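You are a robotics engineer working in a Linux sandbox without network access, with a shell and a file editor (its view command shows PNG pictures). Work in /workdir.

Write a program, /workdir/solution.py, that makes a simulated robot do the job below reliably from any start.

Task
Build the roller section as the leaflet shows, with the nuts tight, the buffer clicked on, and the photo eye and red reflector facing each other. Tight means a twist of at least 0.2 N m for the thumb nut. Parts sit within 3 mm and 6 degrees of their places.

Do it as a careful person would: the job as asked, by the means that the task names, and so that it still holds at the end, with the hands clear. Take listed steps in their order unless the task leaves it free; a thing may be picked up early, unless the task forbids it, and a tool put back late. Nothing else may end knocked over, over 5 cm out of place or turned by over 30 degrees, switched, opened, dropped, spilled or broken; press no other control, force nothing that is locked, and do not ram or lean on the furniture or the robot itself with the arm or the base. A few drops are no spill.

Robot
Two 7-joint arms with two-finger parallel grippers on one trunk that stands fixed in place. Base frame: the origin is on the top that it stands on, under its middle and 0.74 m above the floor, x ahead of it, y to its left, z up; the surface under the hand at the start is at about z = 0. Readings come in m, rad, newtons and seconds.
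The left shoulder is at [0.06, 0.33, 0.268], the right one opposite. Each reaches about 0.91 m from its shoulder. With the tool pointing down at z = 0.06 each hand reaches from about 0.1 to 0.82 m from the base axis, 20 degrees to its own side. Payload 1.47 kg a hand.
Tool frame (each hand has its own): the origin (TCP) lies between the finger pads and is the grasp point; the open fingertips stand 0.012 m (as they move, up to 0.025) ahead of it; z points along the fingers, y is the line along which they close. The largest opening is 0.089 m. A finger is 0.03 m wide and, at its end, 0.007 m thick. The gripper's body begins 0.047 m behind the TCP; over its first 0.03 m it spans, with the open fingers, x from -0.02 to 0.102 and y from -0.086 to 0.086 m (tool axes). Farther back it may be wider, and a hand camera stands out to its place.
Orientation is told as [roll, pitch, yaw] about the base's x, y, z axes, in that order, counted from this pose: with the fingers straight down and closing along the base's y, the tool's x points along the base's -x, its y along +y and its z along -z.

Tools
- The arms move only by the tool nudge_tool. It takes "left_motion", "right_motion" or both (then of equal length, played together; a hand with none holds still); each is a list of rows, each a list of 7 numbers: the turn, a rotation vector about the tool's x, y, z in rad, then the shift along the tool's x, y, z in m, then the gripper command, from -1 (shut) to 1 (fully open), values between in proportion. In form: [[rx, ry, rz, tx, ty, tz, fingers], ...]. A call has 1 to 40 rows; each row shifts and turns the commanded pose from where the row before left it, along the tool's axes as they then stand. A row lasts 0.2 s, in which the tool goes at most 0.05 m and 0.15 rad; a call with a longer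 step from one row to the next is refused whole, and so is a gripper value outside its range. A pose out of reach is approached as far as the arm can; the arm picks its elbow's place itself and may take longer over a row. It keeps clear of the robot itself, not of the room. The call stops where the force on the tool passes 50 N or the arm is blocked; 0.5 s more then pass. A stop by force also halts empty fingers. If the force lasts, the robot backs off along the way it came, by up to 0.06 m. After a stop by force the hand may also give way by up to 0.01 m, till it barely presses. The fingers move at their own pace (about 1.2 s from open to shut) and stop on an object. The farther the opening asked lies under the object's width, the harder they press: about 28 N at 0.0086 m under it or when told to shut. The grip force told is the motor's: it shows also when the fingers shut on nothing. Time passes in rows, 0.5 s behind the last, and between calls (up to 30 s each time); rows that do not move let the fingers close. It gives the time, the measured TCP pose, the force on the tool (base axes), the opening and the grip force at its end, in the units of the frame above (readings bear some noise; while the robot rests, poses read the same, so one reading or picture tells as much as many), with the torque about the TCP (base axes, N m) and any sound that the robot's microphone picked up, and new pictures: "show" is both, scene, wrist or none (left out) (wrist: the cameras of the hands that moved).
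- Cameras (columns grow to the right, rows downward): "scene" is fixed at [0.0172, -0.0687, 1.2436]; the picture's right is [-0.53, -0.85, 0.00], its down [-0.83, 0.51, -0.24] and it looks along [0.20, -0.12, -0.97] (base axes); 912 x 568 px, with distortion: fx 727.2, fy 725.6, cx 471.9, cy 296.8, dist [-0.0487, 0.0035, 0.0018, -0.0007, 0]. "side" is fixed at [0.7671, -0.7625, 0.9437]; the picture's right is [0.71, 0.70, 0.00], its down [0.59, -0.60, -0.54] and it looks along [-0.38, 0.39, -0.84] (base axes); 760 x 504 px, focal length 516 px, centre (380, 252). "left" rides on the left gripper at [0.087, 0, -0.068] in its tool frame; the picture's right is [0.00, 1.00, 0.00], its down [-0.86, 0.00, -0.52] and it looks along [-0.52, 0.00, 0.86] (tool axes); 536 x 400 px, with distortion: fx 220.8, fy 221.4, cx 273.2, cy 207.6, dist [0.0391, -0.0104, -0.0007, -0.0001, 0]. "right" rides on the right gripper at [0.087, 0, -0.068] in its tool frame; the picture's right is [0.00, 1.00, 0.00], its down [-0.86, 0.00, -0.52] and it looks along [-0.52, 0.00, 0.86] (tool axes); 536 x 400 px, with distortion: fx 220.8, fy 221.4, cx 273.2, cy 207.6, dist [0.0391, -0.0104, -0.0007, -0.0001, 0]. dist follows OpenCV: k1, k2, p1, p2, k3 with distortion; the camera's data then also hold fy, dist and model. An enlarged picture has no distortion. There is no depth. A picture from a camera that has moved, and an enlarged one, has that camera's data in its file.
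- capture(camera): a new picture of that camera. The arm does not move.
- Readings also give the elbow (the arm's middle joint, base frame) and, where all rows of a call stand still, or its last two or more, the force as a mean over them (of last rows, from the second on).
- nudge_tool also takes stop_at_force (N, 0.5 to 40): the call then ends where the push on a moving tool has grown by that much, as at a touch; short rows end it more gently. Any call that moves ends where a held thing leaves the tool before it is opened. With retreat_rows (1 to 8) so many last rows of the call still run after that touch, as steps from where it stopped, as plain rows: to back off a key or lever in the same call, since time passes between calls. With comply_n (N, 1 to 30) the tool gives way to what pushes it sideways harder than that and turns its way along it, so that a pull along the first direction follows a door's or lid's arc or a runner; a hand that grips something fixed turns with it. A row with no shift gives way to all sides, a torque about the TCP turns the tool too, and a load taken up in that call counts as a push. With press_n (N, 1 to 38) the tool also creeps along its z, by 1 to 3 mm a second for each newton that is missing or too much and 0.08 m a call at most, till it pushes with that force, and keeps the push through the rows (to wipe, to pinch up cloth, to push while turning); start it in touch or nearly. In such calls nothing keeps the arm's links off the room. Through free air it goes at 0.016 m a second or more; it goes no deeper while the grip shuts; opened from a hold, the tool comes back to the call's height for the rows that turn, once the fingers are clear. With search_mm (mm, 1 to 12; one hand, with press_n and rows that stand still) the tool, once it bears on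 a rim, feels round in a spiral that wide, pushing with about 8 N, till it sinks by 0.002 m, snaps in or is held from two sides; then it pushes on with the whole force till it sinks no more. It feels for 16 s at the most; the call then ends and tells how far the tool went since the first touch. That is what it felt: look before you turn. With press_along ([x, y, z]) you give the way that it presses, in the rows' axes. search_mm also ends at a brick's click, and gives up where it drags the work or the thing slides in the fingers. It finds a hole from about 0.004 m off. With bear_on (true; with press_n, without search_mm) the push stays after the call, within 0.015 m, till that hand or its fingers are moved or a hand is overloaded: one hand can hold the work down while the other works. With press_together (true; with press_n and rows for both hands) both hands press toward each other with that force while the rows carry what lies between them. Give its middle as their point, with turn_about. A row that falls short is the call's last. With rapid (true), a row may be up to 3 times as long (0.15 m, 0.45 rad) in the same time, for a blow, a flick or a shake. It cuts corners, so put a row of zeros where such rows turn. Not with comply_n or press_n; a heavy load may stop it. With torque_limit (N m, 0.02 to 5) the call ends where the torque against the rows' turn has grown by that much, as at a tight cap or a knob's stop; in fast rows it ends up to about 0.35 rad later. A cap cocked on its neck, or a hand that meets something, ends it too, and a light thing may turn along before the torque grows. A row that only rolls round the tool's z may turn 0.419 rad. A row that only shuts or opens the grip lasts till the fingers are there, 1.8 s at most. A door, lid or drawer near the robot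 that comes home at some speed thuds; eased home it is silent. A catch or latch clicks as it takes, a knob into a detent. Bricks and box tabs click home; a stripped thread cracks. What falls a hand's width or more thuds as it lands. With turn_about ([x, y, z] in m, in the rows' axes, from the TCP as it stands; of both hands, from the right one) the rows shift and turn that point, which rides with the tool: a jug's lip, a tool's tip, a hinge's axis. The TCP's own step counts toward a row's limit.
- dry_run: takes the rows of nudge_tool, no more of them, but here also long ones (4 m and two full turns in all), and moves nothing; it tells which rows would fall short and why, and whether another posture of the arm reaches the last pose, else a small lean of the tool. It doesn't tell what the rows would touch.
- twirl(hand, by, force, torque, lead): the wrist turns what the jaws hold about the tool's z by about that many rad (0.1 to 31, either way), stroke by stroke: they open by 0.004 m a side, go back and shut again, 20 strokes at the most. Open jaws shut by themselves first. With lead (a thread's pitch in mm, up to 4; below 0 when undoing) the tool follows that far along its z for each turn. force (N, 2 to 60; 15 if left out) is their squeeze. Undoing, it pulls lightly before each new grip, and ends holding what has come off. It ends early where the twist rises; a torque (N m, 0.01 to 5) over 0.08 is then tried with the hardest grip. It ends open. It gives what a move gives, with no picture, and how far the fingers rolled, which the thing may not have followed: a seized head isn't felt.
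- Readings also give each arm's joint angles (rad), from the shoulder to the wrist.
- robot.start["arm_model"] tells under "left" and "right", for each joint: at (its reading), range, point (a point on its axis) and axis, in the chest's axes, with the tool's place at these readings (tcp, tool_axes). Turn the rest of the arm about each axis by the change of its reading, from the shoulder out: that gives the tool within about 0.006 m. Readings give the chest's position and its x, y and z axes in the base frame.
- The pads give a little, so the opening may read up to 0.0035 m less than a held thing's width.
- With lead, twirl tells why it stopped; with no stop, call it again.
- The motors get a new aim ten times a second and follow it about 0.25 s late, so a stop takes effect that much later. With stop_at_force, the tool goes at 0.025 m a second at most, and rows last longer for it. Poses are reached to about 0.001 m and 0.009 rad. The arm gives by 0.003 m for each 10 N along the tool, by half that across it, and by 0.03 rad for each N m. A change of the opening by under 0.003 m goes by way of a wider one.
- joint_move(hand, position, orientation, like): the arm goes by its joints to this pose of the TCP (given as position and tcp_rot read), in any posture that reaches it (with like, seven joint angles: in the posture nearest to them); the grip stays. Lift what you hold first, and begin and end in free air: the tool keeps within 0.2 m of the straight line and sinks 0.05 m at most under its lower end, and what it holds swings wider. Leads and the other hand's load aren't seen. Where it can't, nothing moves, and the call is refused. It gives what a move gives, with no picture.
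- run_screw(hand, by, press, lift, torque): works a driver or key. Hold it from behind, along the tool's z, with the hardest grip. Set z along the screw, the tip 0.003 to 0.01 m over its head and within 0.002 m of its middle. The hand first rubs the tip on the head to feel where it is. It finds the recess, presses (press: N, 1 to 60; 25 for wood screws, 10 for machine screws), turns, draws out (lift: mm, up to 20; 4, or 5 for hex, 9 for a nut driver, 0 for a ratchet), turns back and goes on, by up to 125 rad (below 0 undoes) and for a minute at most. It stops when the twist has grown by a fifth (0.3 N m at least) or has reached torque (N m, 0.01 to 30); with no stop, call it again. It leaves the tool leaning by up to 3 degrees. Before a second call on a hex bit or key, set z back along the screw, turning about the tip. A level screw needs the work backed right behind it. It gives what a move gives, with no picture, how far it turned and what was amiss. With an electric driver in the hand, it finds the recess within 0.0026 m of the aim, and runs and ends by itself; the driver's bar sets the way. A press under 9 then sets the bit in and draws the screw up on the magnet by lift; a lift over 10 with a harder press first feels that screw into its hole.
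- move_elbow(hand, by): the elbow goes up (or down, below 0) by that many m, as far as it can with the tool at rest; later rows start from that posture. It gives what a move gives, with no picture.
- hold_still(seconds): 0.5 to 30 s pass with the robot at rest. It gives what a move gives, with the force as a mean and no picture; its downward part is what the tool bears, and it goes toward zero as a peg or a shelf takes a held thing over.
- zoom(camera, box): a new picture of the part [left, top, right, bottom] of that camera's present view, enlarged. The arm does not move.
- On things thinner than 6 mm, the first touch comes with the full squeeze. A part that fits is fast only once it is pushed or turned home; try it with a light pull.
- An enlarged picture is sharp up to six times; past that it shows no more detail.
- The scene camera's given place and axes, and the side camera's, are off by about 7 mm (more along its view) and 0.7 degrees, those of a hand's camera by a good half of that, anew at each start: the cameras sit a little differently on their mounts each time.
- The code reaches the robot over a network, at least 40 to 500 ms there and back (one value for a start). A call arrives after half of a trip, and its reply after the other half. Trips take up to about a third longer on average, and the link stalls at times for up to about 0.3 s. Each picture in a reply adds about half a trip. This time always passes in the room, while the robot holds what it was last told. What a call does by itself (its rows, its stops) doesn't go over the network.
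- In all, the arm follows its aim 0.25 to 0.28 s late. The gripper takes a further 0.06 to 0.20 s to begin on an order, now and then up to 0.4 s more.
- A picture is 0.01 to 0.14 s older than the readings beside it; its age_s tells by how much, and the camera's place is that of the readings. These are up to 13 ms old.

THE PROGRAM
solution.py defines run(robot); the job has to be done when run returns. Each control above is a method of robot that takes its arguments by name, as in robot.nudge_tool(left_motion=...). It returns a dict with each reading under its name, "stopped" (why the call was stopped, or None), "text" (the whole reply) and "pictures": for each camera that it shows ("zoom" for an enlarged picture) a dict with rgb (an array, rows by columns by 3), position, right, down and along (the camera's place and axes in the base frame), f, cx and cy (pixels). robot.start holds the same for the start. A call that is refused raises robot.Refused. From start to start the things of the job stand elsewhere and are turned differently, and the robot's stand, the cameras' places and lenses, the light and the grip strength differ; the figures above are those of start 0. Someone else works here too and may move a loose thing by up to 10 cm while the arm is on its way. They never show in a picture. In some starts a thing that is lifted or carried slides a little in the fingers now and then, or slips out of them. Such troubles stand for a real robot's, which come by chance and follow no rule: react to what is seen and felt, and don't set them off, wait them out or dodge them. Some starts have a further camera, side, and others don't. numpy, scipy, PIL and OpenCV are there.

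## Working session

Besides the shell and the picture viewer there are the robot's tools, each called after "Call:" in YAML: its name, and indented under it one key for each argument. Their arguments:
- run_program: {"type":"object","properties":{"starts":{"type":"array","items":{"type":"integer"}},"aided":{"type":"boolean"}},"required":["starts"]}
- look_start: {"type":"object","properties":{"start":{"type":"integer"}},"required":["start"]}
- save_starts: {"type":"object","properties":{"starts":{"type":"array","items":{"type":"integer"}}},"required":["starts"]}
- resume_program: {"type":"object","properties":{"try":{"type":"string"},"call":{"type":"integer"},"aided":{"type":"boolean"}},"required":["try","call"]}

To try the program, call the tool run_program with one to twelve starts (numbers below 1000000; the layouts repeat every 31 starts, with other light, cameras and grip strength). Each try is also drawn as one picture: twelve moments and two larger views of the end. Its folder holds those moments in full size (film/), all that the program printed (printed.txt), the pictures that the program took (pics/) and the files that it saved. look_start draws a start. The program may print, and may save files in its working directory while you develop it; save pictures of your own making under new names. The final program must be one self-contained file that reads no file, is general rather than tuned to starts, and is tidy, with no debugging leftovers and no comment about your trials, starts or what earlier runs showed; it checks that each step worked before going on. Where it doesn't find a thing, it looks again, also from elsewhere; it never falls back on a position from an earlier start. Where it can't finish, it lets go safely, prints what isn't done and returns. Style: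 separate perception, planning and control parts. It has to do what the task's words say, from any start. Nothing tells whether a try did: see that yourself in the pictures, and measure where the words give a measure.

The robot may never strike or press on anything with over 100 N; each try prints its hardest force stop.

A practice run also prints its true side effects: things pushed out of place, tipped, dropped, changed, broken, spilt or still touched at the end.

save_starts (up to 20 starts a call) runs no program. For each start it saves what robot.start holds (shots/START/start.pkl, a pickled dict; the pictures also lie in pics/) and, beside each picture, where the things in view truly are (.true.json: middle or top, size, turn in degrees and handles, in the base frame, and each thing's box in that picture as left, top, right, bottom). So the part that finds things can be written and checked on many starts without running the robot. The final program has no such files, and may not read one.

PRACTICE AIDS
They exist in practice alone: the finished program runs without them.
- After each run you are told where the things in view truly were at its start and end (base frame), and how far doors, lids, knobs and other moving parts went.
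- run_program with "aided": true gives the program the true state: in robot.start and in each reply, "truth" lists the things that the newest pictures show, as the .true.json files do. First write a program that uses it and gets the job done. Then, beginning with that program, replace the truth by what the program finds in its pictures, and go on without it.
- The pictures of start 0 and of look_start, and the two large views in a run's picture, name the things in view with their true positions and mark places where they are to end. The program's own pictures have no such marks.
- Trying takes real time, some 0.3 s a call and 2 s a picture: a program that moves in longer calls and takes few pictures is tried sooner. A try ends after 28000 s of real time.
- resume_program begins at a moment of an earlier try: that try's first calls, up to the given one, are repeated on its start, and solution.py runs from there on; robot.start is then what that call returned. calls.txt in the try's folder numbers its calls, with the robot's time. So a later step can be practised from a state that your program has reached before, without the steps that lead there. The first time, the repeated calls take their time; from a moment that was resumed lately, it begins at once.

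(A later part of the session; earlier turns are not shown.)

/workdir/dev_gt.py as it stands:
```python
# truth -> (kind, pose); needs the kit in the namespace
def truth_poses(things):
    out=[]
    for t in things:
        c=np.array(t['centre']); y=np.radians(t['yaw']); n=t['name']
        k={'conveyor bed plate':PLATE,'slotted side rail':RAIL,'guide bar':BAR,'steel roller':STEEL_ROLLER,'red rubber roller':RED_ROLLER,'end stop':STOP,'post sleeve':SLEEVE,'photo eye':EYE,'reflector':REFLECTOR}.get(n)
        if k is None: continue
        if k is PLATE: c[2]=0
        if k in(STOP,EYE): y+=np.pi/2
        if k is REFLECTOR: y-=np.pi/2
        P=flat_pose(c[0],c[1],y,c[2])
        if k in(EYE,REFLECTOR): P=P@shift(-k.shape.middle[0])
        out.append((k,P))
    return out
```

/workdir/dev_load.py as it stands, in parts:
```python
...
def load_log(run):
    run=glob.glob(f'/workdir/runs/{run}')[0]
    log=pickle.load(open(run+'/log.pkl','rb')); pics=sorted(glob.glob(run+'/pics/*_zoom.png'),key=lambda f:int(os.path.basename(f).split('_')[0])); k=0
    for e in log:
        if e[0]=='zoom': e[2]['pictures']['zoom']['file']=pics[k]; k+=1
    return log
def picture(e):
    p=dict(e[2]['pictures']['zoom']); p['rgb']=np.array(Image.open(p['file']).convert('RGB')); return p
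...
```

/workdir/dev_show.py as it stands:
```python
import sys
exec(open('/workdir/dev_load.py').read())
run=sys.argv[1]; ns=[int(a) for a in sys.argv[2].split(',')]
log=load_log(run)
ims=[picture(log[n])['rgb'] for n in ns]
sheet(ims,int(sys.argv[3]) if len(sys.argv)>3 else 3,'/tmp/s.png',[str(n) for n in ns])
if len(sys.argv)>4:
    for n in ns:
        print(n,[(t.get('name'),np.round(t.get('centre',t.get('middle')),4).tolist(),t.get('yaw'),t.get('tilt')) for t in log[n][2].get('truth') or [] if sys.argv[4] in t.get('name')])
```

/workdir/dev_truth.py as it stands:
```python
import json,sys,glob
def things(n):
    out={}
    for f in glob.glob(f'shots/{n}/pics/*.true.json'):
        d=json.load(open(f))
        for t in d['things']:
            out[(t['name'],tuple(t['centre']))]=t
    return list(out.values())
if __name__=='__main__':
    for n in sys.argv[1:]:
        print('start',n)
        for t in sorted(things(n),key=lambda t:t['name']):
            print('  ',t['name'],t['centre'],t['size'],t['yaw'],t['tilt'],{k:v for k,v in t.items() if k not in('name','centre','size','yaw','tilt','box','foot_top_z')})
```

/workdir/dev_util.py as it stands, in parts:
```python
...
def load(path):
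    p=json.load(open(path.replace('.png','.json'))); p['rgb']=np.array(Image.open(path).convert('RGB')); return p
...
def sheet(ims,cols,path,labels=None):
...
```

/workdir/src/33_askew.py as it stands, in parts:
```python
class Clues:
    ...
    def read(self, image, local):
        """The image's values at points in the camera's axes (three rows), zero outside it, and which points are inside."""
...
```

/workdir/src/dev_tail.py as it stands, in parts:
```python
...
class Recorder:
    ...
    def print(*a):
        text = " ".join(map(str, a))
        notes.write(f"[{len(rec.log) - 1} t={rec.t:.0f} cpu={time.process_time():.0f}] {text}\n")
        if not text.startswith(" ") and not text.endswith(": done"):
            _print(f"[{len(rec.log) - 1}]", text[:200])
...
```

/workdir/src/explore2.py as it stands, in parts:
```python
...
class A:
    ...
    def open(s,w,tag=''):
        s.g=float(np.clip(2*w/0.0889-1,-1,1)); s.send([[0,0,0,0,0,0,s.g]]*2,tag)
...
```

View /tmp/s.png

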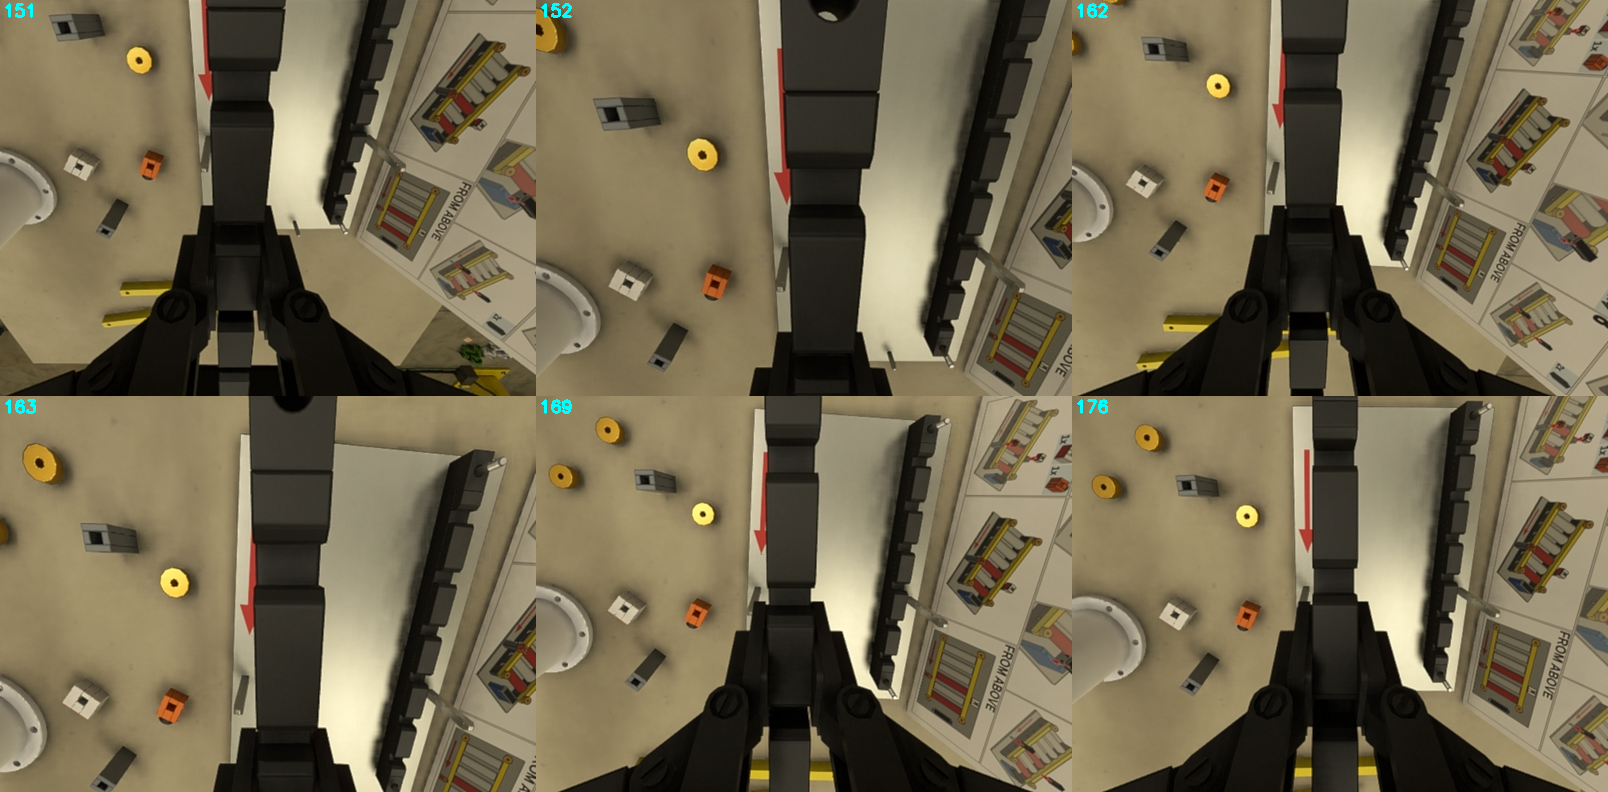

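```bash
cd /workdir && sed -n '/thumb nut 4: done/,$p' runs/019_start23/notes.txt | grep -v "  plate" | cut -c1-190 | awk 'NR<=32 || /picked|found|buffer:/' | head -90
```

```text
[476 t=1604 cpu=184] thumb nut 4: done
[494 t=1626 cpu=191]   near end stop 1.0 [np.float64(1.0)] [-0.4 -0.1]
[498 t=1635 cpu=191] end stop: the end stop has slipped out of the fingers
[514 t=1673 cpu=198]   found end stop [(0.92, True, [96.0, 198.0, 3.0], [-0.01, -1.0, 0.07]), (0.96, True, [96.0, 198.0, 3.0], [-0.04, 1.0, 0.01])]
[527 t=1703 cpu=205]   near end stop 0.53 [np.float64(1.0)] [1.5 0.5]
[532 t=1714 cpu=205]  picked end stop left detour cost 9.7 lean 45 at [0.097 0.198 0.003] width 62.1
[534 t=1716 cpu=206]   in hand end stop 1.03 2.5 -4.9 -2.2
[550 t=1752 cpu=218]   found end stop [(0.85, False, [156.0, 41.0, 7.0], [0.0, 1.0, -0.0]), (0.81, False, [156.0, 41.0, 7.0], [0.0, 1.0, 0.0])]
[555 t=1769 cpu=221]   near end stop 0.97 [np.float64(1.0)] [-0.8  0.2]
[559 t=1778 cpu=221]  picked end stop left detour cost 10.3 lean 0 at [0.156 0.041 0.007] width 62.1
[561 t=1781 cpu=221]   in hand end stop 1.03 -0.3 -1.2 -0.0
[570 t=1801 cpu=225]   near end stop 1.0 [np.float64(1.0)] [1.3 0.1]
[574 t=1809 cpu=225]  picked end stop left detour cost 9.7 lean 55 at [0.161 0.06  0.007] width 83.6
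[576 t=1817 cpu=226]   in hand end stop 0.91 -0.3 -1.1 0.4
[594 t=1861 cpu=237]   found end stop [(0.88, False, [140.0, 39.0, 31.0], [0.0, -0.0, 1.0]), (0.81, False, [139.0, 39.0, 31.0], [-0.0, 0.0, 1.0])]
[600 t=1886 cpu=238]   near end stop 1.01 [np.float64(1.0)] [0.2 0.2]
[605 t=1896 cpu=238]  picked end stop right final cost 0.1 lean 0 at [0.139 0.039 0.031] width 14.1
[607 t=1900 cpu=238]   in hand end stop 1.0 -0.3 0.2 -0.1
[613 t=1909 cpu=239]   seat end stop 0.0 0.0 aside 0.7 [-0.3 -0.6] 
[616 t=1912 cpu=239]   verify 1.06 [-0.5 -0.4 -0.7] 0.1
[616 t=1912 cpu=239] end stop: done
[622 t=1930 cpu=244]   near buffer 0.85 [np.float64(1.0)] [-0.3  0.2]
[626 t=1938 cpu=244]  picked buffer left detour cost 2.2 lean 0 at [0.533 0.296 0.01 ] width 24.7
[628 t=1942 cpu=244]   in hand buffer 0.8 0.5 2.5 1.9
[638 t=1969 cpu=245]   near buffer 0.82 [np.float64(1.0)] [0.2 0.4]
[642 t=1978 cpu=245]  picked buffer right final cost 1.4 lean 0 at [0.141 0.038 0.01 ] width 24.9
[644 t=1982 cpu=246]   in hand buffer 0.66 -1.7 0.8 1.4
[649 t=1992 cpu=248]   seat buffer 0.4 0.4 aside 0.4 [-0.1  0.2] 
[651 t=1996 cpu=248]   seat buffer 0.0 0.0 aside 1.3 [1.3 0.3] 
[653 t=2000 cpu=248]   seat buffer 0.1 0.1 aside 2.5 [2.4 0.4] 
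[656 t=2003 cpu=249]   in hand buffer 0.67 -0.8 -0.8 2.3
[663 t=2014 cpu=249]   seat buffer -0.1 -0.1 aside 0.9 [0.9 0.3] 
[745 t=2144 cpu=252] buffer: the buffer does not go into its place
[764 t=2173 cpu=254]  picked buffer right final cost 0.0 lean 0 at [ 0.241 -0.578  0.01 ] width 24.7
[866 t=2330 cpu=258] buffer: the buffer does not go into its place
[884 t=2358 cpu=260]  picked buffer right final cost 0.6 lean 0 at [ 0.239 -0.579  0.01 ] width 25.1
[985 t=2514 cpu=264] buffer: the buffer does not go into its place
[1003 t=2545 cpu=266]  picked buffer right final cost 3.5 lean 0 at [0.119 0.099 0.01 ] width 72.0
[1110 t=2969 cpu=270] buffer: the buffer does not go into its place
[1113 t=2974 cpu=271] buffer: the buffer has slipped out of the fingers
[1126 t=3005 cpu=287]   found buffer [(0.6, False, [156.0, -429.0, 12.0], [0.0, -1.0, -0.0]), (0.75, False, [156.0, -429.0, 12.0], [-0.0, 1.0, -0.0])]
[1135 t=3027 cpu=288]  picked buffer right detour cost 5.9 lean 28 at [ 0.155 -0.428  0.012] width 71.7
[1153 t=3071 cpu=304]   found buffer [(0.74, False, [362.0, -581.0, 10.0], [0.0, -0.0, 1.0]), (0.72, False, [362.0, -581.0, 10.0], [0.0, 0.0, 1.0])]
[1170 t=3104 cpu=314]  picked buffer right detour cost 2.5 lean 28 at [ 0.362 -0.581  0.01 ] width 72.2
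[1190 t=3154 cpu=330]   found buffer [(0.81, False, [300.0, -538.0, 10.0], [0.0, -0.0, 1.0]), (0.81, False, [300.0, -538.0, 10.0], [-0.0, -0.0, 1.0])]
[1207 t=3187 cpu=339]  picked buffer right detour cost 2.5 lean 28 at [ 0.3   -0.538  0.01 ] width 72.1
[1225 t=3228 cpu=356]   found buffer [(0.84, False, [298.0, -540.0, 10.0], [0.0, -0.0, 1.0]), (0.83, False, [299.0, -540.0, 10.0], [0.0, -0.0, 1.0])]
[1242 t=3261 cpu=364]  picked buffer right detour cost 2.5 lean 28 at [ 0.299 -0.54   0.01 ] width 72.0
[1260 t=3302 cpu=380]   found buffer [(0.78, False, [298.0, -540.0, 10.0], [0.0, -0.0, 1.0]), (0.76, False, [298.0, -540.0, 10.0], [-0.0, -0.0, 1.0])]
[1278 t=3338 cpu=390]  picked buffer right detour cost 2.5 lean 28 at [ 0.299 -0.54   0.01 ] width 72.3
[1296 t=3376 cpu=404]   found buffer [(0.85, False, [297.0, -540.0, 10.0], [-0.0, -0.0, 1.0]), (0.82, False, [297.0, -540.0, 10.0], [-0.0, -0.0, 1.0])]
[1313 t=3412 cpu=416] buffer: the buffer has slipped out of the fingers
[1329 t=3449 cpu=432]   found buffer [(0.8, False, [297.0, -540.0, 10.0], [-0.0, -0.0, 1.0]), (0.82, False, [297.0, -540.0, 10.0], [0.0, 0.0, 1.0])]
[1346 t=3484 cpu=442]  picked buffer right detour cost 2.5 lean 28 at [ 0.297 -0.54   0.01 ] width 71.9
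[1366 t=3533 cpu=459]   found buffer [(0.83, False, [300.0, -539.0, 10.0], [0.0, -0.0, 1.0]), (0.82, False, [300.0, -538.0, 10.0], [-0.0, -0.0, 1.0])]
[1383 t=3569 cpu=470]  picked buffer right detour cost 2.5 lean 28 at [ 0.3   -0.539  0.01 ] width 71.9
[1401 t=3606 cpu=484]   found buffer [(0.86, False, [301.0, -538.0, 10.0], [-0.0, -0.0, 1.0]), (0.83, False, [301.0, -538.0, 10.0], [-0.0, -0.0, 1.0])]
[1418 t=3643 cpu=495]  picked buffer right detour cost 2.5 lean 28 at [ 0.301 -0.538  0.01 ] width 72.2
[1436 t=3684 cpu=512]   found buffer [(0.83, False, [303.0, -541.0, 10.0], [-0.0, -0.0, 1.0]), (0.81, False, [303.0, -541.0, 10.0], [-0.0, -0.0, 1.0])]
[1453 t=3721 cpu=525]  picked buffer right detour cost 2.5 lean 28 at [ 0.303 -0.541  0.01 ] width 72.0
[1471 t=3762 cpu=541]   found buffer [(0.82, False, [299.0, -540.0, 10.0], [0.0, -0.0, 1.0]), (0.77, False, [299.0, -540.0, 10.0], [0.0, 0.0, 1.0])]
[1489 t=3799 cpu=553]  picked buffer right detour cost 2.5 lean 28 at [ 0.299 -0.54   0.01 ] width 72.4
[1507 t=3841 cpu=570]   found buffer [(0.85, False, [300.0, -540.0, 10.0], [0.0, -0.0, 1.0]), (0.84, False, [300.0, -540.0, 10.0], [-0.0, -0.0, 1.0])]
[1524 t=3878 cpu=583]  picked buffer right detour cost 2.5 lean 28 at [ 0.3   -0.541  0.01 ] width 71.9
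[1544 t=3927 cpu=599]   found buffer [(0.84, True, [298.0, -540.0, 7.0], [0.01, -0.03, 1.0]), (0.83, False, [298.0, -540.0, 10.0], [-0.0, -0.0, 1.0])]
[1561 t=3964 cpu=611]  picked buffer right detour cost 2.5 lean 28 at [ 0.298 -0.54   0.01 ] width 71.8
[1579 t=4005 cpu=628]   found buffer [(0.84, False, [300.0, -540.0, 10.0], [0.0, -0.0, 1.0]), (0.79, False, [300.0, -539.0, 10.0], [-0.0, -0.0, 1.0])]
[1596 t=4038 cpu=637]  picked buffer right detour cost 2.5 lean 28 at [ 0.3  -0.54  0.01] width 72.1
[1614 t=4080 cpu=654]   found buffer [(0.81, False, [299.0, -540.0, 10.0], [0.0, -0.0, 1.0]), (0.84, False, [300.0, -540.0, 10.0], [0.0, -0.0, 1.0])]
[1631 t=4114 cpu=663]  picked buffer right detour cost 2.5 lean 28 at [ 0.3  -0.54  0.01] width 72.0
[1649 t=4155 cpu=680]   found buffer [(0.83, False, [301.0, -539.0, 10.0], [-0.0, -0.0, 1.0]), (0.82, False, [301.0, -539.0, 10.0], [-0.0, -0.0, 1.0])]
[1668 t=4193 cpu=691]  picked buffer right detour cost 2.5 lean 28 at [ 0.301 -0.54   0.01 ] width 72.0
```

```bash
cd /workdir && ./tr 019_start23 643 668 | cut -c1-230; ./py dev_show.py 019_start23 620,622,636,638,644,645,1153,1190,1225 3; python3 - <<'E'
import pickle,glob
for run in sorted(glob.glob('/workdir/runs/019_start2[3-8]')):
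    log=pickle.load(open(run+'/log.pkl','rb'))
    print(run,[(i,e[0],e[1].get('press_n'),e[2].get('heard')) for i,e in enumerate(log) if e[2].get('heard')])
E
grep -h "seat buffer" runs/019_start2[4-8]/notes.txt
```

```text
643 nudge r 16r d[10.6 548.7 0.6] g0  -> t1982 [439.1 -357.2 170.0] [0.004 0.002 3.084] F[-0.2 -0.4 -0.4] T[0.02 0.01 -0.01] o24.9
644 zoom r 
    # in hand buffer 0.66 -1.7 0.8 1.4
645 zoom r 
    # plate 0.71 [-0.3  0.3]
646 nudge r 4r d[-0.9 1.6 63.0] g0  -> t1987 [437.0 -359.2 106.4] [-0.003 -0.002 3.084] F[0.0 0.1 -0.5] T[0.03 0.02 -0.01] o24.9
647 nudge r 3r d[1.0 -0.4 -0.6] g0  -> t1988 [438.2 -358.7 107.4] [-0.002 -0.007 3.077] F[-0.3 0.5 -0.9] T[0.05 0.06 -0.01] o24.9
648 nudge r 4r d[0.1 0.0 21.4] g0 stop_at_force=8 -> t1990 [437.1 -359.1 91.2] [-0.002 -0.009 3.077] F[-0.5 0.2 1.3] T[0.00 0.08 0.00] o24.9 STOP stopped in row 4 (right hand): the force on the tool changed by as much as was asked
649 nudge r 8r d[0.0 0.0 0.0] g0 press_n=28 -> t1992 [438.1 -359.2 89.4] [-0.002 -0.013 3.077] F[-11.8 0.3 27.7] T[0.02 0.50 0.00] o24.9
    # seat buffer 0.4 0.4 aside 0.4 [-0.1  0.2]
650 nudge r 2r d[0.0 0.0 3.4] g0 stop_at_force=8 -> t1994 [438.6 -359.3 89.3] [-0.003 -0.007 3.079] F[-0.6 -0.4 0.3] T[0.02 -0.04 -0.02] o24.9 STOP stopped in row 2 (right hand): the force on the tool changed by as much as was ask
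651 nudge r 8r d[0.0 0.0 0.0] g0 press_n=28 -> t1996 [439.4 -359.3 89.0] [-0.003 -0.007 3.079] F[-9.4 1.7 25.8] T[0.05 0.23 -0.03] o24.9
    # seat buffer 0.0 0.0 aside 1.3 [1.3 0.3]
652 nudge r 2r d[0.0 0.0 3.0] g0 stop_at_force=8 -> t1997 [439.7 -359.1 89.2] [-0.003 -0.008 3.079] F[-0.5 1.0 1.7] T[0.02 0.01 0.00] o24.9 STOP stopped in row 2 (right hand): the force on the tool changed by as much as was asked;
653 nudge r 8r d[0.0 0.0 0.0] g0 press_n=28 -> t2000 [440.5 -359.5 89.1] [-0.003 -0.007 3.079] F[-11.3 1.4 26.1] T[0.01 0.21 0.02] o24.9
    # seat buffer 0.1 0.1 aside 2.5 [2.4 0.4]
654 nudge r 6r d[-1.7 -0.5 -80.9] g0  -> t2002 [438.9 -358.7 157.5] [-0.003 -0.008 3.079] F[0.5 -0.1 -0.8] T[0.01 -0.02 0.00] o24.9
655 nudge r 3r d[0.4 0.4 -12.5] g0  -> t2003 [439.0 -358.8 170.5] [-0.003 -0.008 3.079] F[0.1 0.3 0.0] T[-0.04 0.02 0.03] o24.9
656 zoom r 
    # in hand buffer 0.67 -0.8 -0.8 2.3
657 zoom r 
    # plate 0.7 [-0.3  0.2]
658 nudge r 4r d[-0.5 0.1 63.5] g0  -> t2006 [440.3 -359.5 109.2] [-0.004 -0.005 3.079] F[-0.1 0.0 -0.6] T[-0.02 -0.02 -0.01] o24.9
659 nudge r 3r d[-2.3 -0.6 2.2] g0  -> t2007 [437.2 -358.6 106.0] [-0.004 -0.005 3.079] F[0.1 0.3 -0.7] T[-0.01 0.04 0.01] o24.9
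660 nudge r 3r d[0.8 0.1 -1.0] g0  -> t2008 [437.3 -358.3 107.1] [0.005 0.000 3.087] F[-0.4 -0.2 -0.3] T[0.01 -0.04 0.00] o24.9
661 nudge r 3r d[0.8 0.4 0.1] g0  -> t2010 [437.5 -359.1 106.4] [0.002 -0.003 3.082] F[-0.6 -0.2 0.0] T[-0.01 0.00 -0.01] o24.9
662 nudge r 3r d[0.1 -0.0 20.4] g0 stop_at_force=8 -> t2011 [437.8 -358.9 89.2] [0.000 -0.005 3.082] F[0.3 0.6 0.4] T[0.04 0.03 0.01] o24.9 STOP stopped in row 3 (right hand): the force on the tool changed by as much as was asked;
663 nudge r 8r d[0.0 0.0 0.0] g0 press_n=28 -> t2014 [438.9 -359.1 88.9] [0.000 -0.005 3.082] F[-12.1 1.0 27.0] T[0.05 0.39 -0.03] o24.9
    # seat buffer -0.1 -0.1 aside 0.9 [0.9 0.3]
664 nudge r 2r d[0.0 0.0 2.9] g0 stop_at_force=8 -> t2015 [439.4 -359.2 88.9] [-0.002 -0.005 3.084] F[-13.8 2.2 31.5] T[0.05 0.44 -0.01] o24.9
665 nudge r 8r d[0.0 0.0 0.0] g0 press_n=28 -> t2017 [440.2 -359.2 88.9] [0.000 -0.004 3.082] F[-10.4 0.8 27.3] T[0.02 0.42 0.03] o24.9
    # seat buffer -0.1 -0.1 aside 2.2 [2.2 0.3]
666 nudge r 2r d[0.0 0.0 2.9] g0 stop_at_force=8 -> t2018 [440.5 -359.1 88.9] [0.000 -0.002 3.082] F[-0.3 0.3 1.4] T[0.01 0.01 0.02] o24.9 STOP stopped in row 2 (right hand): the force on the tool changed by as much as was asked; 
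667 nudge r 8r d[0.0 0.0 0.0] g0 press_n=28 -> t2021 [441.3 -359.2 88.8] [0.000 0.000 3.082] F[-10.7 1.0 25.3] T[0.07 0.20 0.00] o24.9
    # seat buffer -0.2 -0.2 aside 3.4 [3.4 0.3]
668 nudge r 6r d[-1.9 0.0 -81.2] g0  -> t2023 [438.4 -359.3 158.9] [0.000 0.000 3.082] F[0.4 0.5 0.1] T[-0.03 0.04 0.04] o24.9
/workdir/runs/019_start23 [(1113, 'nudge_tool', None, 'thud')]
/workdir/runs/019_start24 [(514, 'nudge_tool', None, 'snap')]
/workdir/runs/019_start25 [(424, 'nudge_tool', None, 'snap')]
/workdir/runs/019_start26 [(513, 'nudge_tool', None, 'snap')]
/workdir/runs/019_start27 [(479, 'nudge_tool', None, 'snap')]
/workdir/runs/019_start28 [(468, 'nudge_tool', None, 'snap')]
[513 t=1744 cpu=170]   seat buffer -0.3 -0.3 aside 1.4 [-1.2  0.7] 
[514 t=1745 cpu=170]   seat buffer -0.6 -0.6 aside 0.5 [0.2 0.3] snap
[424 t=1431 cpu=128]   seat buffer 0.2 0.2 aside 1.1 [0.6 0.8] snap
[513 t=1632 cpu=174]   seat buffer 0.1 0.1 aside 1.7 [0.7 1.5] snap
[479 t=1716 cpu=174]   seat buffer -0.3 -0.3 aside 1.0 [0.8 0.6] snap
[468 t=1540 cpu=137]   seat buffer 0.2 0.2 aside 1.9 [ 1.8 -0.4] snap
```

View /tmp/s.png

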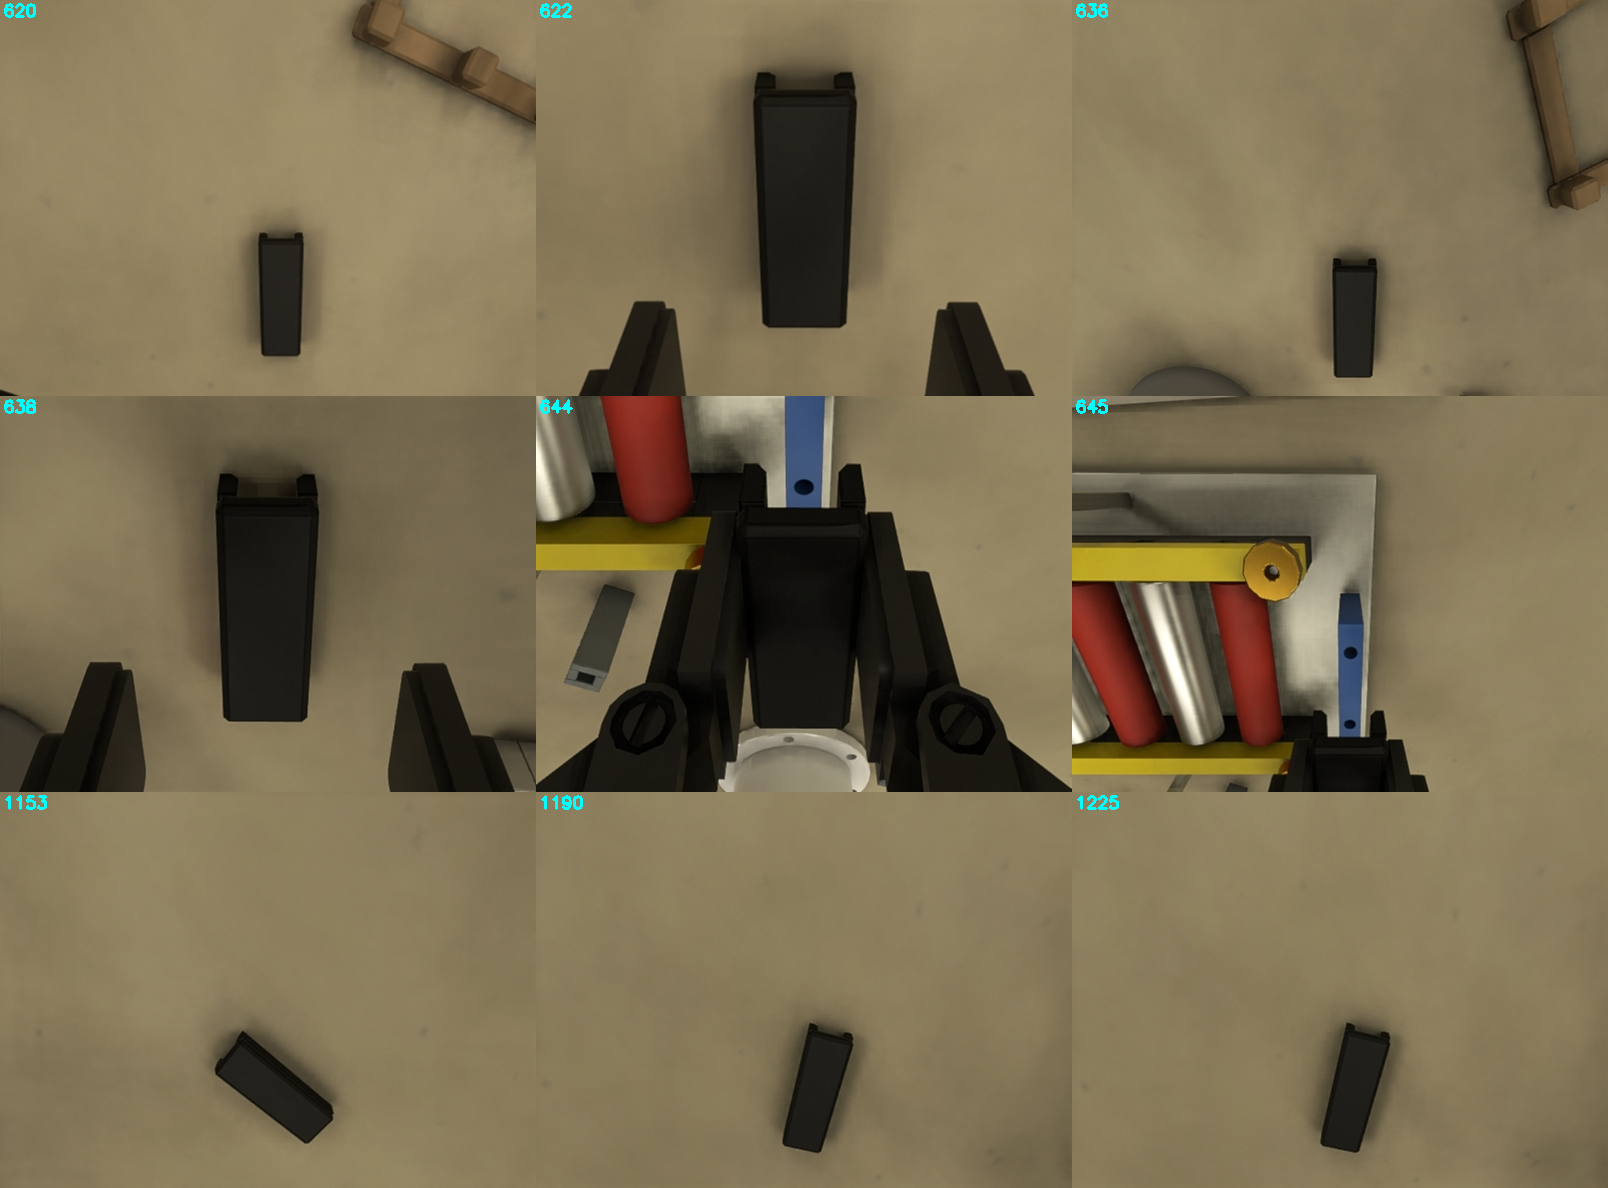

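```bash
cd /workdir && python3 - <<'E'
import pickle,glob
log=pickle.load(open('/workdir/runs/019_start23/log.pkl','rb'))
last=None
for i,e in enumerate(log[:660]):
    for t in e[2].get('truth') or []:
        if t['name']=='end stop' and t!=last:
            print(i,t); last=t
log=pickle.load(open('/workdir/runs/019_start24/log.pkl','rb'))
last=None
for i,e in enumerate(log):
    for t in e[2].get('truth') or []:
        if t['name']=='end stop' and t!=last:
            print(i,t); last=t
print([ (i,e[0]) for i,e in enumerate(log) if e[0]=='zoom' and 440<i<520])
E
grep -n "end stop" runs/019_start24/notes.txt; ./py dev_show.py 019_start23 494,512,514,548,550,555,570,590,592,594,600,616 4
```

```text
0 {'name': 'end stop', 'centre': [0.147, 0.219, 0.031], 'size': [0.014, 0.084, 0.062], 'yaw': -99.0, 'tilt': 0, 'foot_top_z': [0.0, 0.062]}
497 {'name': 'end stop', 'centre': [0.148, 0.22, 0.031], 'size': [0.014, 0.084, 0.062], 'yaw': -99.0, 'tilt': 0, 'foot_top_z': [0.0, 0.062]}
498 {'name': 'end stop', 'centre': [0.097, 0.197, 0.007], 'size': [0.014, 0.084, 0.062], 'yaw': 177.0, 'tilt': 90, 'foot_top_z': [0.0, 0.014]}
531 {'name': 'end stop', 'centre': [0.097, 0.196, 0.007], 'size': [0.014, 0.084, 0.062], 'yaw': -163.0, 'tilt': 90, 'foot_top_z': [0.0, 0.014]}
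532 {'name': 'end stop', 'centre': [0.165, 0.193, 0.148], 'size': [0.014, 0.084, 0.062], 'yaw': -128.0, 'tilt': 90, 'foot_top_z': [0.14, 0.155]}
533 {'name': 'end stop', 'centre': [0.229, 0.04, 0.151], 'size': [0.014, 0.084, 0.062], 'yaw': 6.0, 'tilt': 90, 'foot_top_z': [0.143, 0.16]}
535 {'name': 'end stop', 'centre': [0.157, 0.042, 0.071], 'size': [0.014, 0.084, 0.062], 'yaw': 3.0, 'tilt': 90, 'foot_top_z': [0.062, 0.08]}
536 {'name': 'end stop', 'centre': [0.156, 0.041, 0.009], 'size': [0.014, 0.084, 0.062], 'yaw': 6.0, 'tilt': 90, 'foot_top_z': [0.001, 0.016]}
537 {'name': 'end stop', 'centre': [0.157, 0.041, 0.007], 'size': [0.014, 0.084, 0.062], 'yaw': 28.0, 'tilt': 90, 'foot_top_z': [0.0, 0.014]}
558 {'name': 'end stop', 'centre': [0.156, 0.039, 0.007], 'size': [0.014, 0.084, 0.062], 'yaw': 73.0, 'tilt': 90, 'foot_top_z': [0.0, 0.014]}
559 {'name': 'end stop', 'centre': [0.159, 0.043, 0.152], 'size': [0.014, 0.084, 0.062], 'yaw': 164.0, 'tilt': 90, 'foot_top_z': [0.145, 0.159]}
560 {'name': 'end stop', 'centre': [0.158, 0.06, 0.153], 'size': [0.014, 0.084, 0.062], 'yaw': -40.0, 'tilt': 90, 'foot_top_z': [0.146, 0.16]}
562 {'name': 'end stop', 'centre': [0.16, 0.06, 0.068], 'size': [0.014, 0.084, 0.062], 'yaw': -41.0, 'tilt': 90, 'foot_top_z': [0.061, 0.075]}
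563 {'name': 'end stop', 'centre': [0.16, 0.06, 0.007], 'size': [0.014, 0.084, 0.062], 'yaw': 81.0, 'tilt': 90, 'foot_top_z': [0.0, 0.014]}
564 {'name': 'end stop', 'centre': [0.16, 0.06, 0.007], 'size': [0.014, 0.084, 0.062], 'yaw': -38.0, 'tilt': 90, 'foot_top_z': [0.0, 0.014]}
573 {'name': 'end stop', 'centre': [0.16, 0.06, 0.007], 'size': [0.014, 0.084, 0.062], 'yaw': -126.0, 'tilt': 90, 'foot_top_z': [0.0, 0.014]}
574 {'name': 'end stop', 'centre': [0.234, 0.091, 0.154], 'size': [0.014, 0.084, 0.062], 'yaw': -108.0, 'tilt': 90, 'foot_top_z': [0.147, 0.161]}
575 {'name': 'end stop', 'centre': [0.181, -0.001, 0.165], 'size': [0.014, 0.084, 0.062], 'yaw': 135.0, 'tilt': 180, 'foot_top_z': [0.134, 0.196]}
577 {'name': 'end stop', 'centre': [0.14, 0.042, 0.092], 'size': [0.014, 0.084, 0.062], 'yaw': 135.0, 'tilt': 180, 'foot_top_z': [0.061, 0.123]}
578 {'name': 'end stop', 'centre': [0.14, 0.039, 0.031], 'size': [0.014, 0.084, 0.062], 'yaw': 135.0, 'tilt': 180, 'foot_top_z': [0.0, 0.062]}
605 {'name': 'end stop', 'centre': [0.141, 0.043, 0.144], 'size': [0.014, 0.084, 0.062], 'yaw': 135.0, 'tilt': 180, 'foot_top_z': [0.113, 0.175]}
606 {'name': 'end stop', 'centre': [0.429, -0.36, 0.146], 'size': [0.014, 0.084, 0.062], 'yaw': 87.0, 'tilt': 180, 'foot_top_z': [0.115, 0.177]}
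609 {'name': 'end stop', 'centre': [0.428, -0.361, 0.077], 'size': [0.014, 0.084, 0.062], 'yaw': 87.0, 'tilt': 180, 'foot_top_z': [0.046, 0.108]}
610 {'name': 'end stop', 'centre': [0.429, -0.358, 0.078], 'size': [0.014, 0.084, 0.062], 'yaw': 87.0, 'tilt': 180, 'foot_top_z': [0.047, 0.109]}
611 {'name': 'end stop', 'centre': [0.428, -0.358, 0.078], 'size': [0.014, 0.084, 0.062], 'yaw': 87.0, 'tilt': 180, 'foot_top_z': [0.047, 0.109]}
612 {'name': 'end stop', 'centre': [0.428, -0.359, 0.078], 'size': [0.014, 0.084, 0.062], 'yaw': 87.0, 'tilt': 180, 'foot_top_z': [0.047, 0.109]}
613 {'name': 'end stop', 'centre': [0.428, -0.358, 0.041], 'size': [0.014, 0.084, 0.062], 'yaw': 87.0, 'tilt': 180, 'foot_top_z': [0.01, 0.072]}
653 {'name': 'end stop', 'centre': [0.428, -0.358, 0.041], 'size': [0.014, 0.084, 0.062], 'yaw': 86.0, 'tilt': 180, 'foot_top_z': [0.01, 0.072]}
0 {'name': 'end stop', 'centre': [0.282, 0.465, 0.031], 'size': [0.014, 0.084, 0.062], 'yaw': -121.0, 'tilt': 0, 'foot_top_z': [0.0, 0.062]}
486 {'name': 'end stop', 'centre': [0.281, 0.464, 0.031], 'size': [0.014, 0.084, 0.062], 'yaw': -121.0, 'tilt': 0, 'foot_top_z': [0.0, 0.062]}
487 {'name': 'end stop', 'centre': [0.283, 0.468, 0.147], 'size': [0.014, 0.084, 0.062], 'yaw': -121.0, 'tilt': 1, 'foot_top_z': [0.115, 0.178]}
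488 {'name': 'end stop', 'centre': [0.44, 0.178, 0.148], 'size': [0.014, 0.084, 0.062], 'yaw': -90.0, 'tilt': 0, 'foot_top_z': [0.117, 0.18]}
489 {'name': 'end stop', 'centre': [0.44, 0.178, 0.149], 'size': [0.014, 0.084, 0.062], 'yaw': -90.0, 'tilt': 0, 'foot_top_z': [0.118, 0.18]}
490 {'name': 'end stop', 'centre': [0.44, 0.178, 0.149], 'size': [0.014, 0.084, 0.062], 'yaw': -90.0, 'tilt': 0, 'foot_top_z': [0.117, 0.18]}
491 {'name': 'end stop', 'centre': [0.44, 0.176, 0.075], 'size': [0.014, 0.084, 0.062], 'yaw': -90.0, 'tilt': 0, 'foot_top_z': [0.043, 0.106]}
492 {'name': 'end stop', 'centre': [0.439, 0.179, 0.079], 'size': [0.014, 0.084, 0.062], 'yaw': -90.0, 'tilt': 0, 'foot_top_z': [0.048, 0.11]}
493 {'name': 'end stop', 'centre': [0.44, 0.179, 0.041], 'size': [0.014, 0.084, 0.062], 'yaw': -90.0, 'tilt': 0, 'foot_top_z': [0.01, 0.072]}
512 {'name': 'end stop', 'centre': [0.441, 0.179, 0.041], 'size': [0.014, 0.084, 0.062], 'yaw': -90.0, 'tilt': 0, 'foot_top_z': [0.01, 0.072]}
513 {'name': 'end stop', 'centre': [0.441, 0.178, 0.041], 'size': [0.014, 0.084, 0.062], 'yaw': -90.0, 'tilt': 1, 'foot_top_z': [0.01, 0.072]}
515 {'name': 'end stop', 'centre': [0.441, 0.178, 0.041], 'size': [0.014, 0.084, 0.062], 'yaw': -90.0, 'tilt': 0, 'foot_top_z': [0.01, 0.072]}
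[(442, 'zoom'), (444, 'zoom'), (446, 'zoom'), (449, 'zoom'), (451, 'zoom'), (457, 'zoom'), (458, 'zoom'), (465, 'zoom'), (468, 'zoom'), (480, 'zoom'), (482, 'zoom'), (489, 'zoom'), (490, 'zoom'), (496, 'zoom'), (499, 'zoom'), (501, 'zoom'), (508, 'zoom'), (509, 'zoom'), (518, 'zoom')]
128:[482 t=1688 cpu=164]   near end stop 1.0 [np.float64(1.0)] [-0.2 -0.2]
129:[487 t=1699 cpu=164]  picked end stop left final cost 0.3 lean 0 at [0.282 0.465 0.031] width 14.0
130:[489 t=1702 cpu=165]   in hand end stop 1.02 -0.3 -1.0 -0.4
132:[493 t=1709 cpu=165]   seat end stop -0.1 -0.1 aside 1.2 [ 0.6 -1.1] 
134:[496 t=1714 cpu=165] end stop: doneTraceback (most recent call last):
  File "/workdir/dev_show.py", line 5, in <module>
    ims=[picture(log[n])['rgb'] for n in ns]
         ~~~~~~~^^^^^^^^
  File "<string>", line 34, in picture
KeyError: 'zoom'
```

View /tmp/s.png

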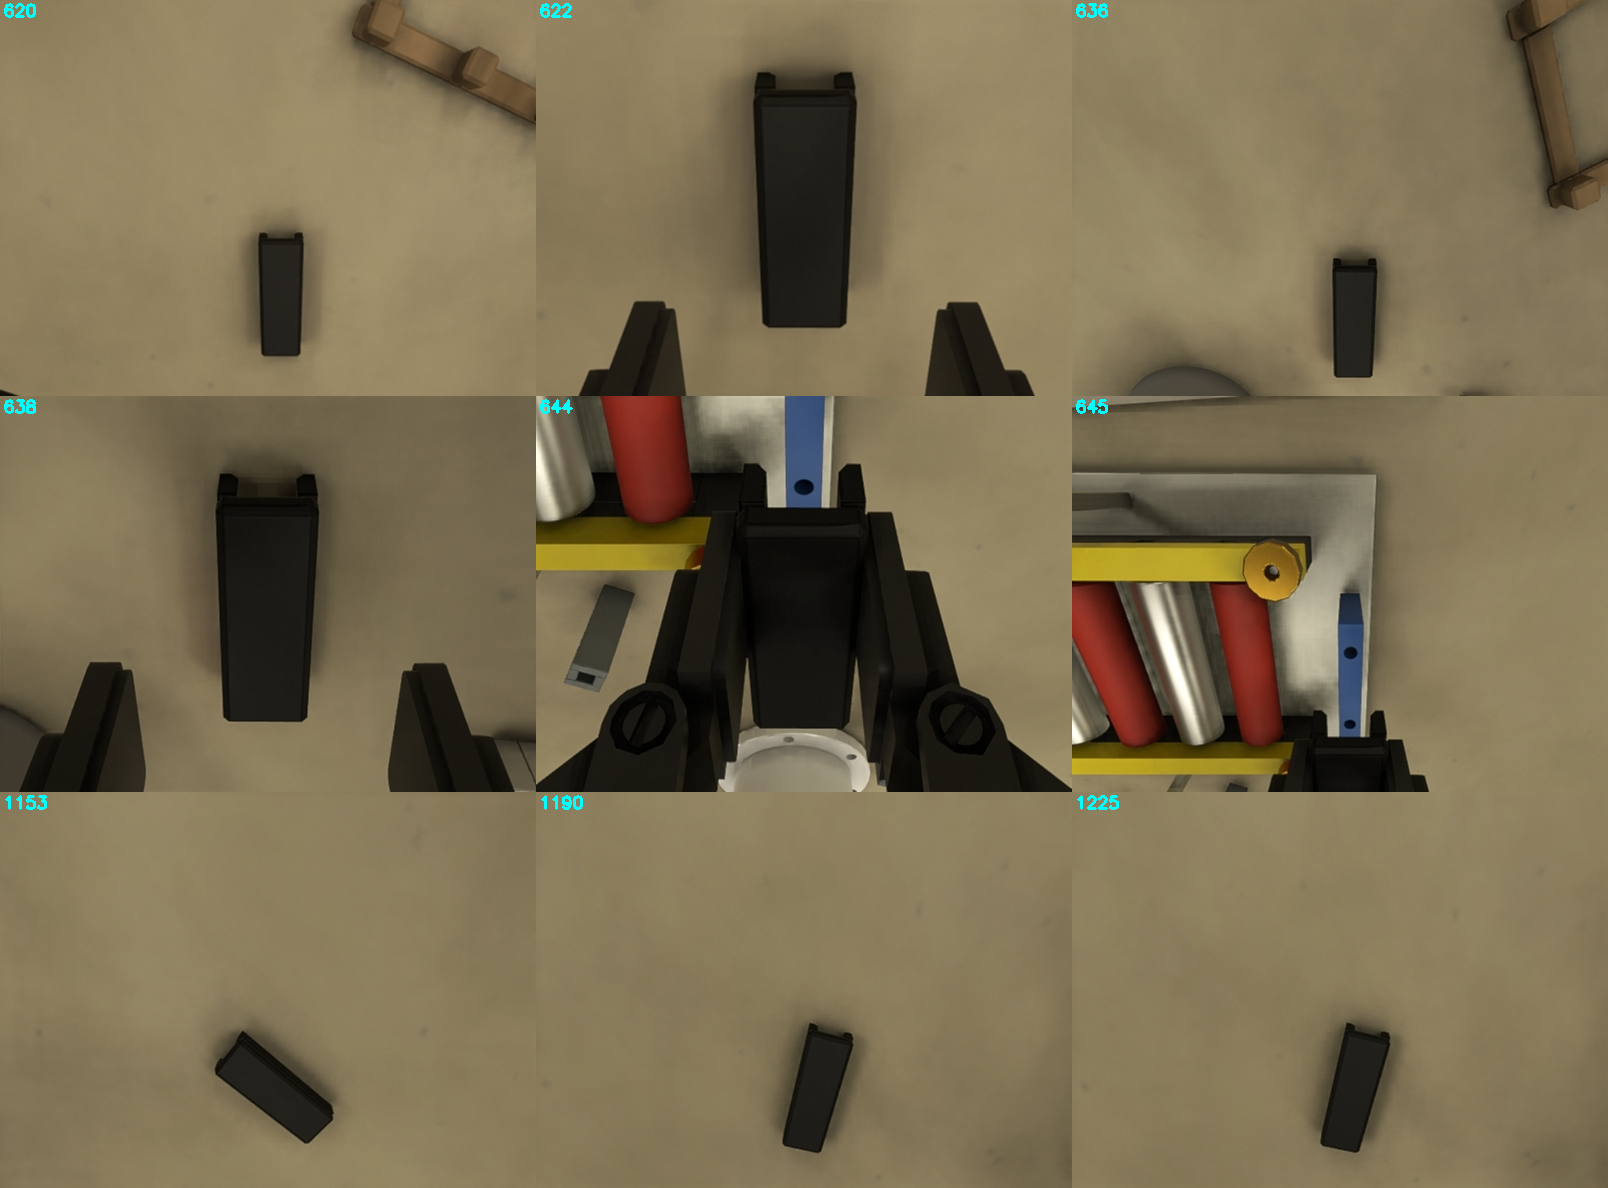

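```bash
cd /workdir && cat > dev_show.py <<'E'
import sys
exec(open('/workdir/dev_load.py').read())
# usage: RUN n,n,... [cols] [truth name] ; n may be n@x:y:size for a crop
run=sys.argv[1]; log=load_log(run); ims=[]; ns=[]
for a in sys.argv[2].split(','):
    n=int(a.split('@')[0])
    while log[n][0]!='zoom': n+=1
    im=picture(log[n])['rgb']
    if '@' in a:
        x,y,s=map(int,a.split('@')[1].split(':')); im=cv2.resize(im[max(0,y-s*3//8):y+s*3//8,max(0,x-s//2):x+s//2],(536,396),interpolation=cv2.INTER_CUBIC)
    ims.append(im); ns.append(n)
sheet(ims,int(sys.argv[3]) if len(sys.argv)>3 else 3,'/tmp/s.png',[str(n) for n in ns])
if len(sys.argv)>4:
    for n in ns:
        print(n,[(t['centre'],t.get('yaw'),t.get('tilt')) for t in log[n][2].get('truth') or [] if sys.argv[4] in t.get('name')])
E
./py dev_show.py 019_start23 494,527,534,555,561,570,576,600,607,616,594,514 3 stop
```

```text
494 [([0.147, 0.219, 0.031], -99.0, 0)]
527 [([0.097, 0.197, 0.007], 177.0, 90)]
534 [([0.229, 0.04, 0.151], 6.0, 90)]
555 [([0.157, 0.041, 0.007], 28.0, 90)]
561 [([0.158, 0.06, 0.153], -40.0, 90)]
570 [([0.16, 0.06, 0.007], -38.0, 90)]
576 [([0.181, -0.001, 0.165], 135.0, 180)]
600 [([0.14, 0.039, 0.031], 135.0, 180)]
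607 [([0.429, -0.36, 0.146], 87.0, 180)]
616 [([0.428, -0.358, 0.041], 87.0, 180)]
594 [([0.14, 0.039, 0.031], 135.0, 180)]
514 [([0.097, 0.197, 0.007], 177.0, 90)]
```

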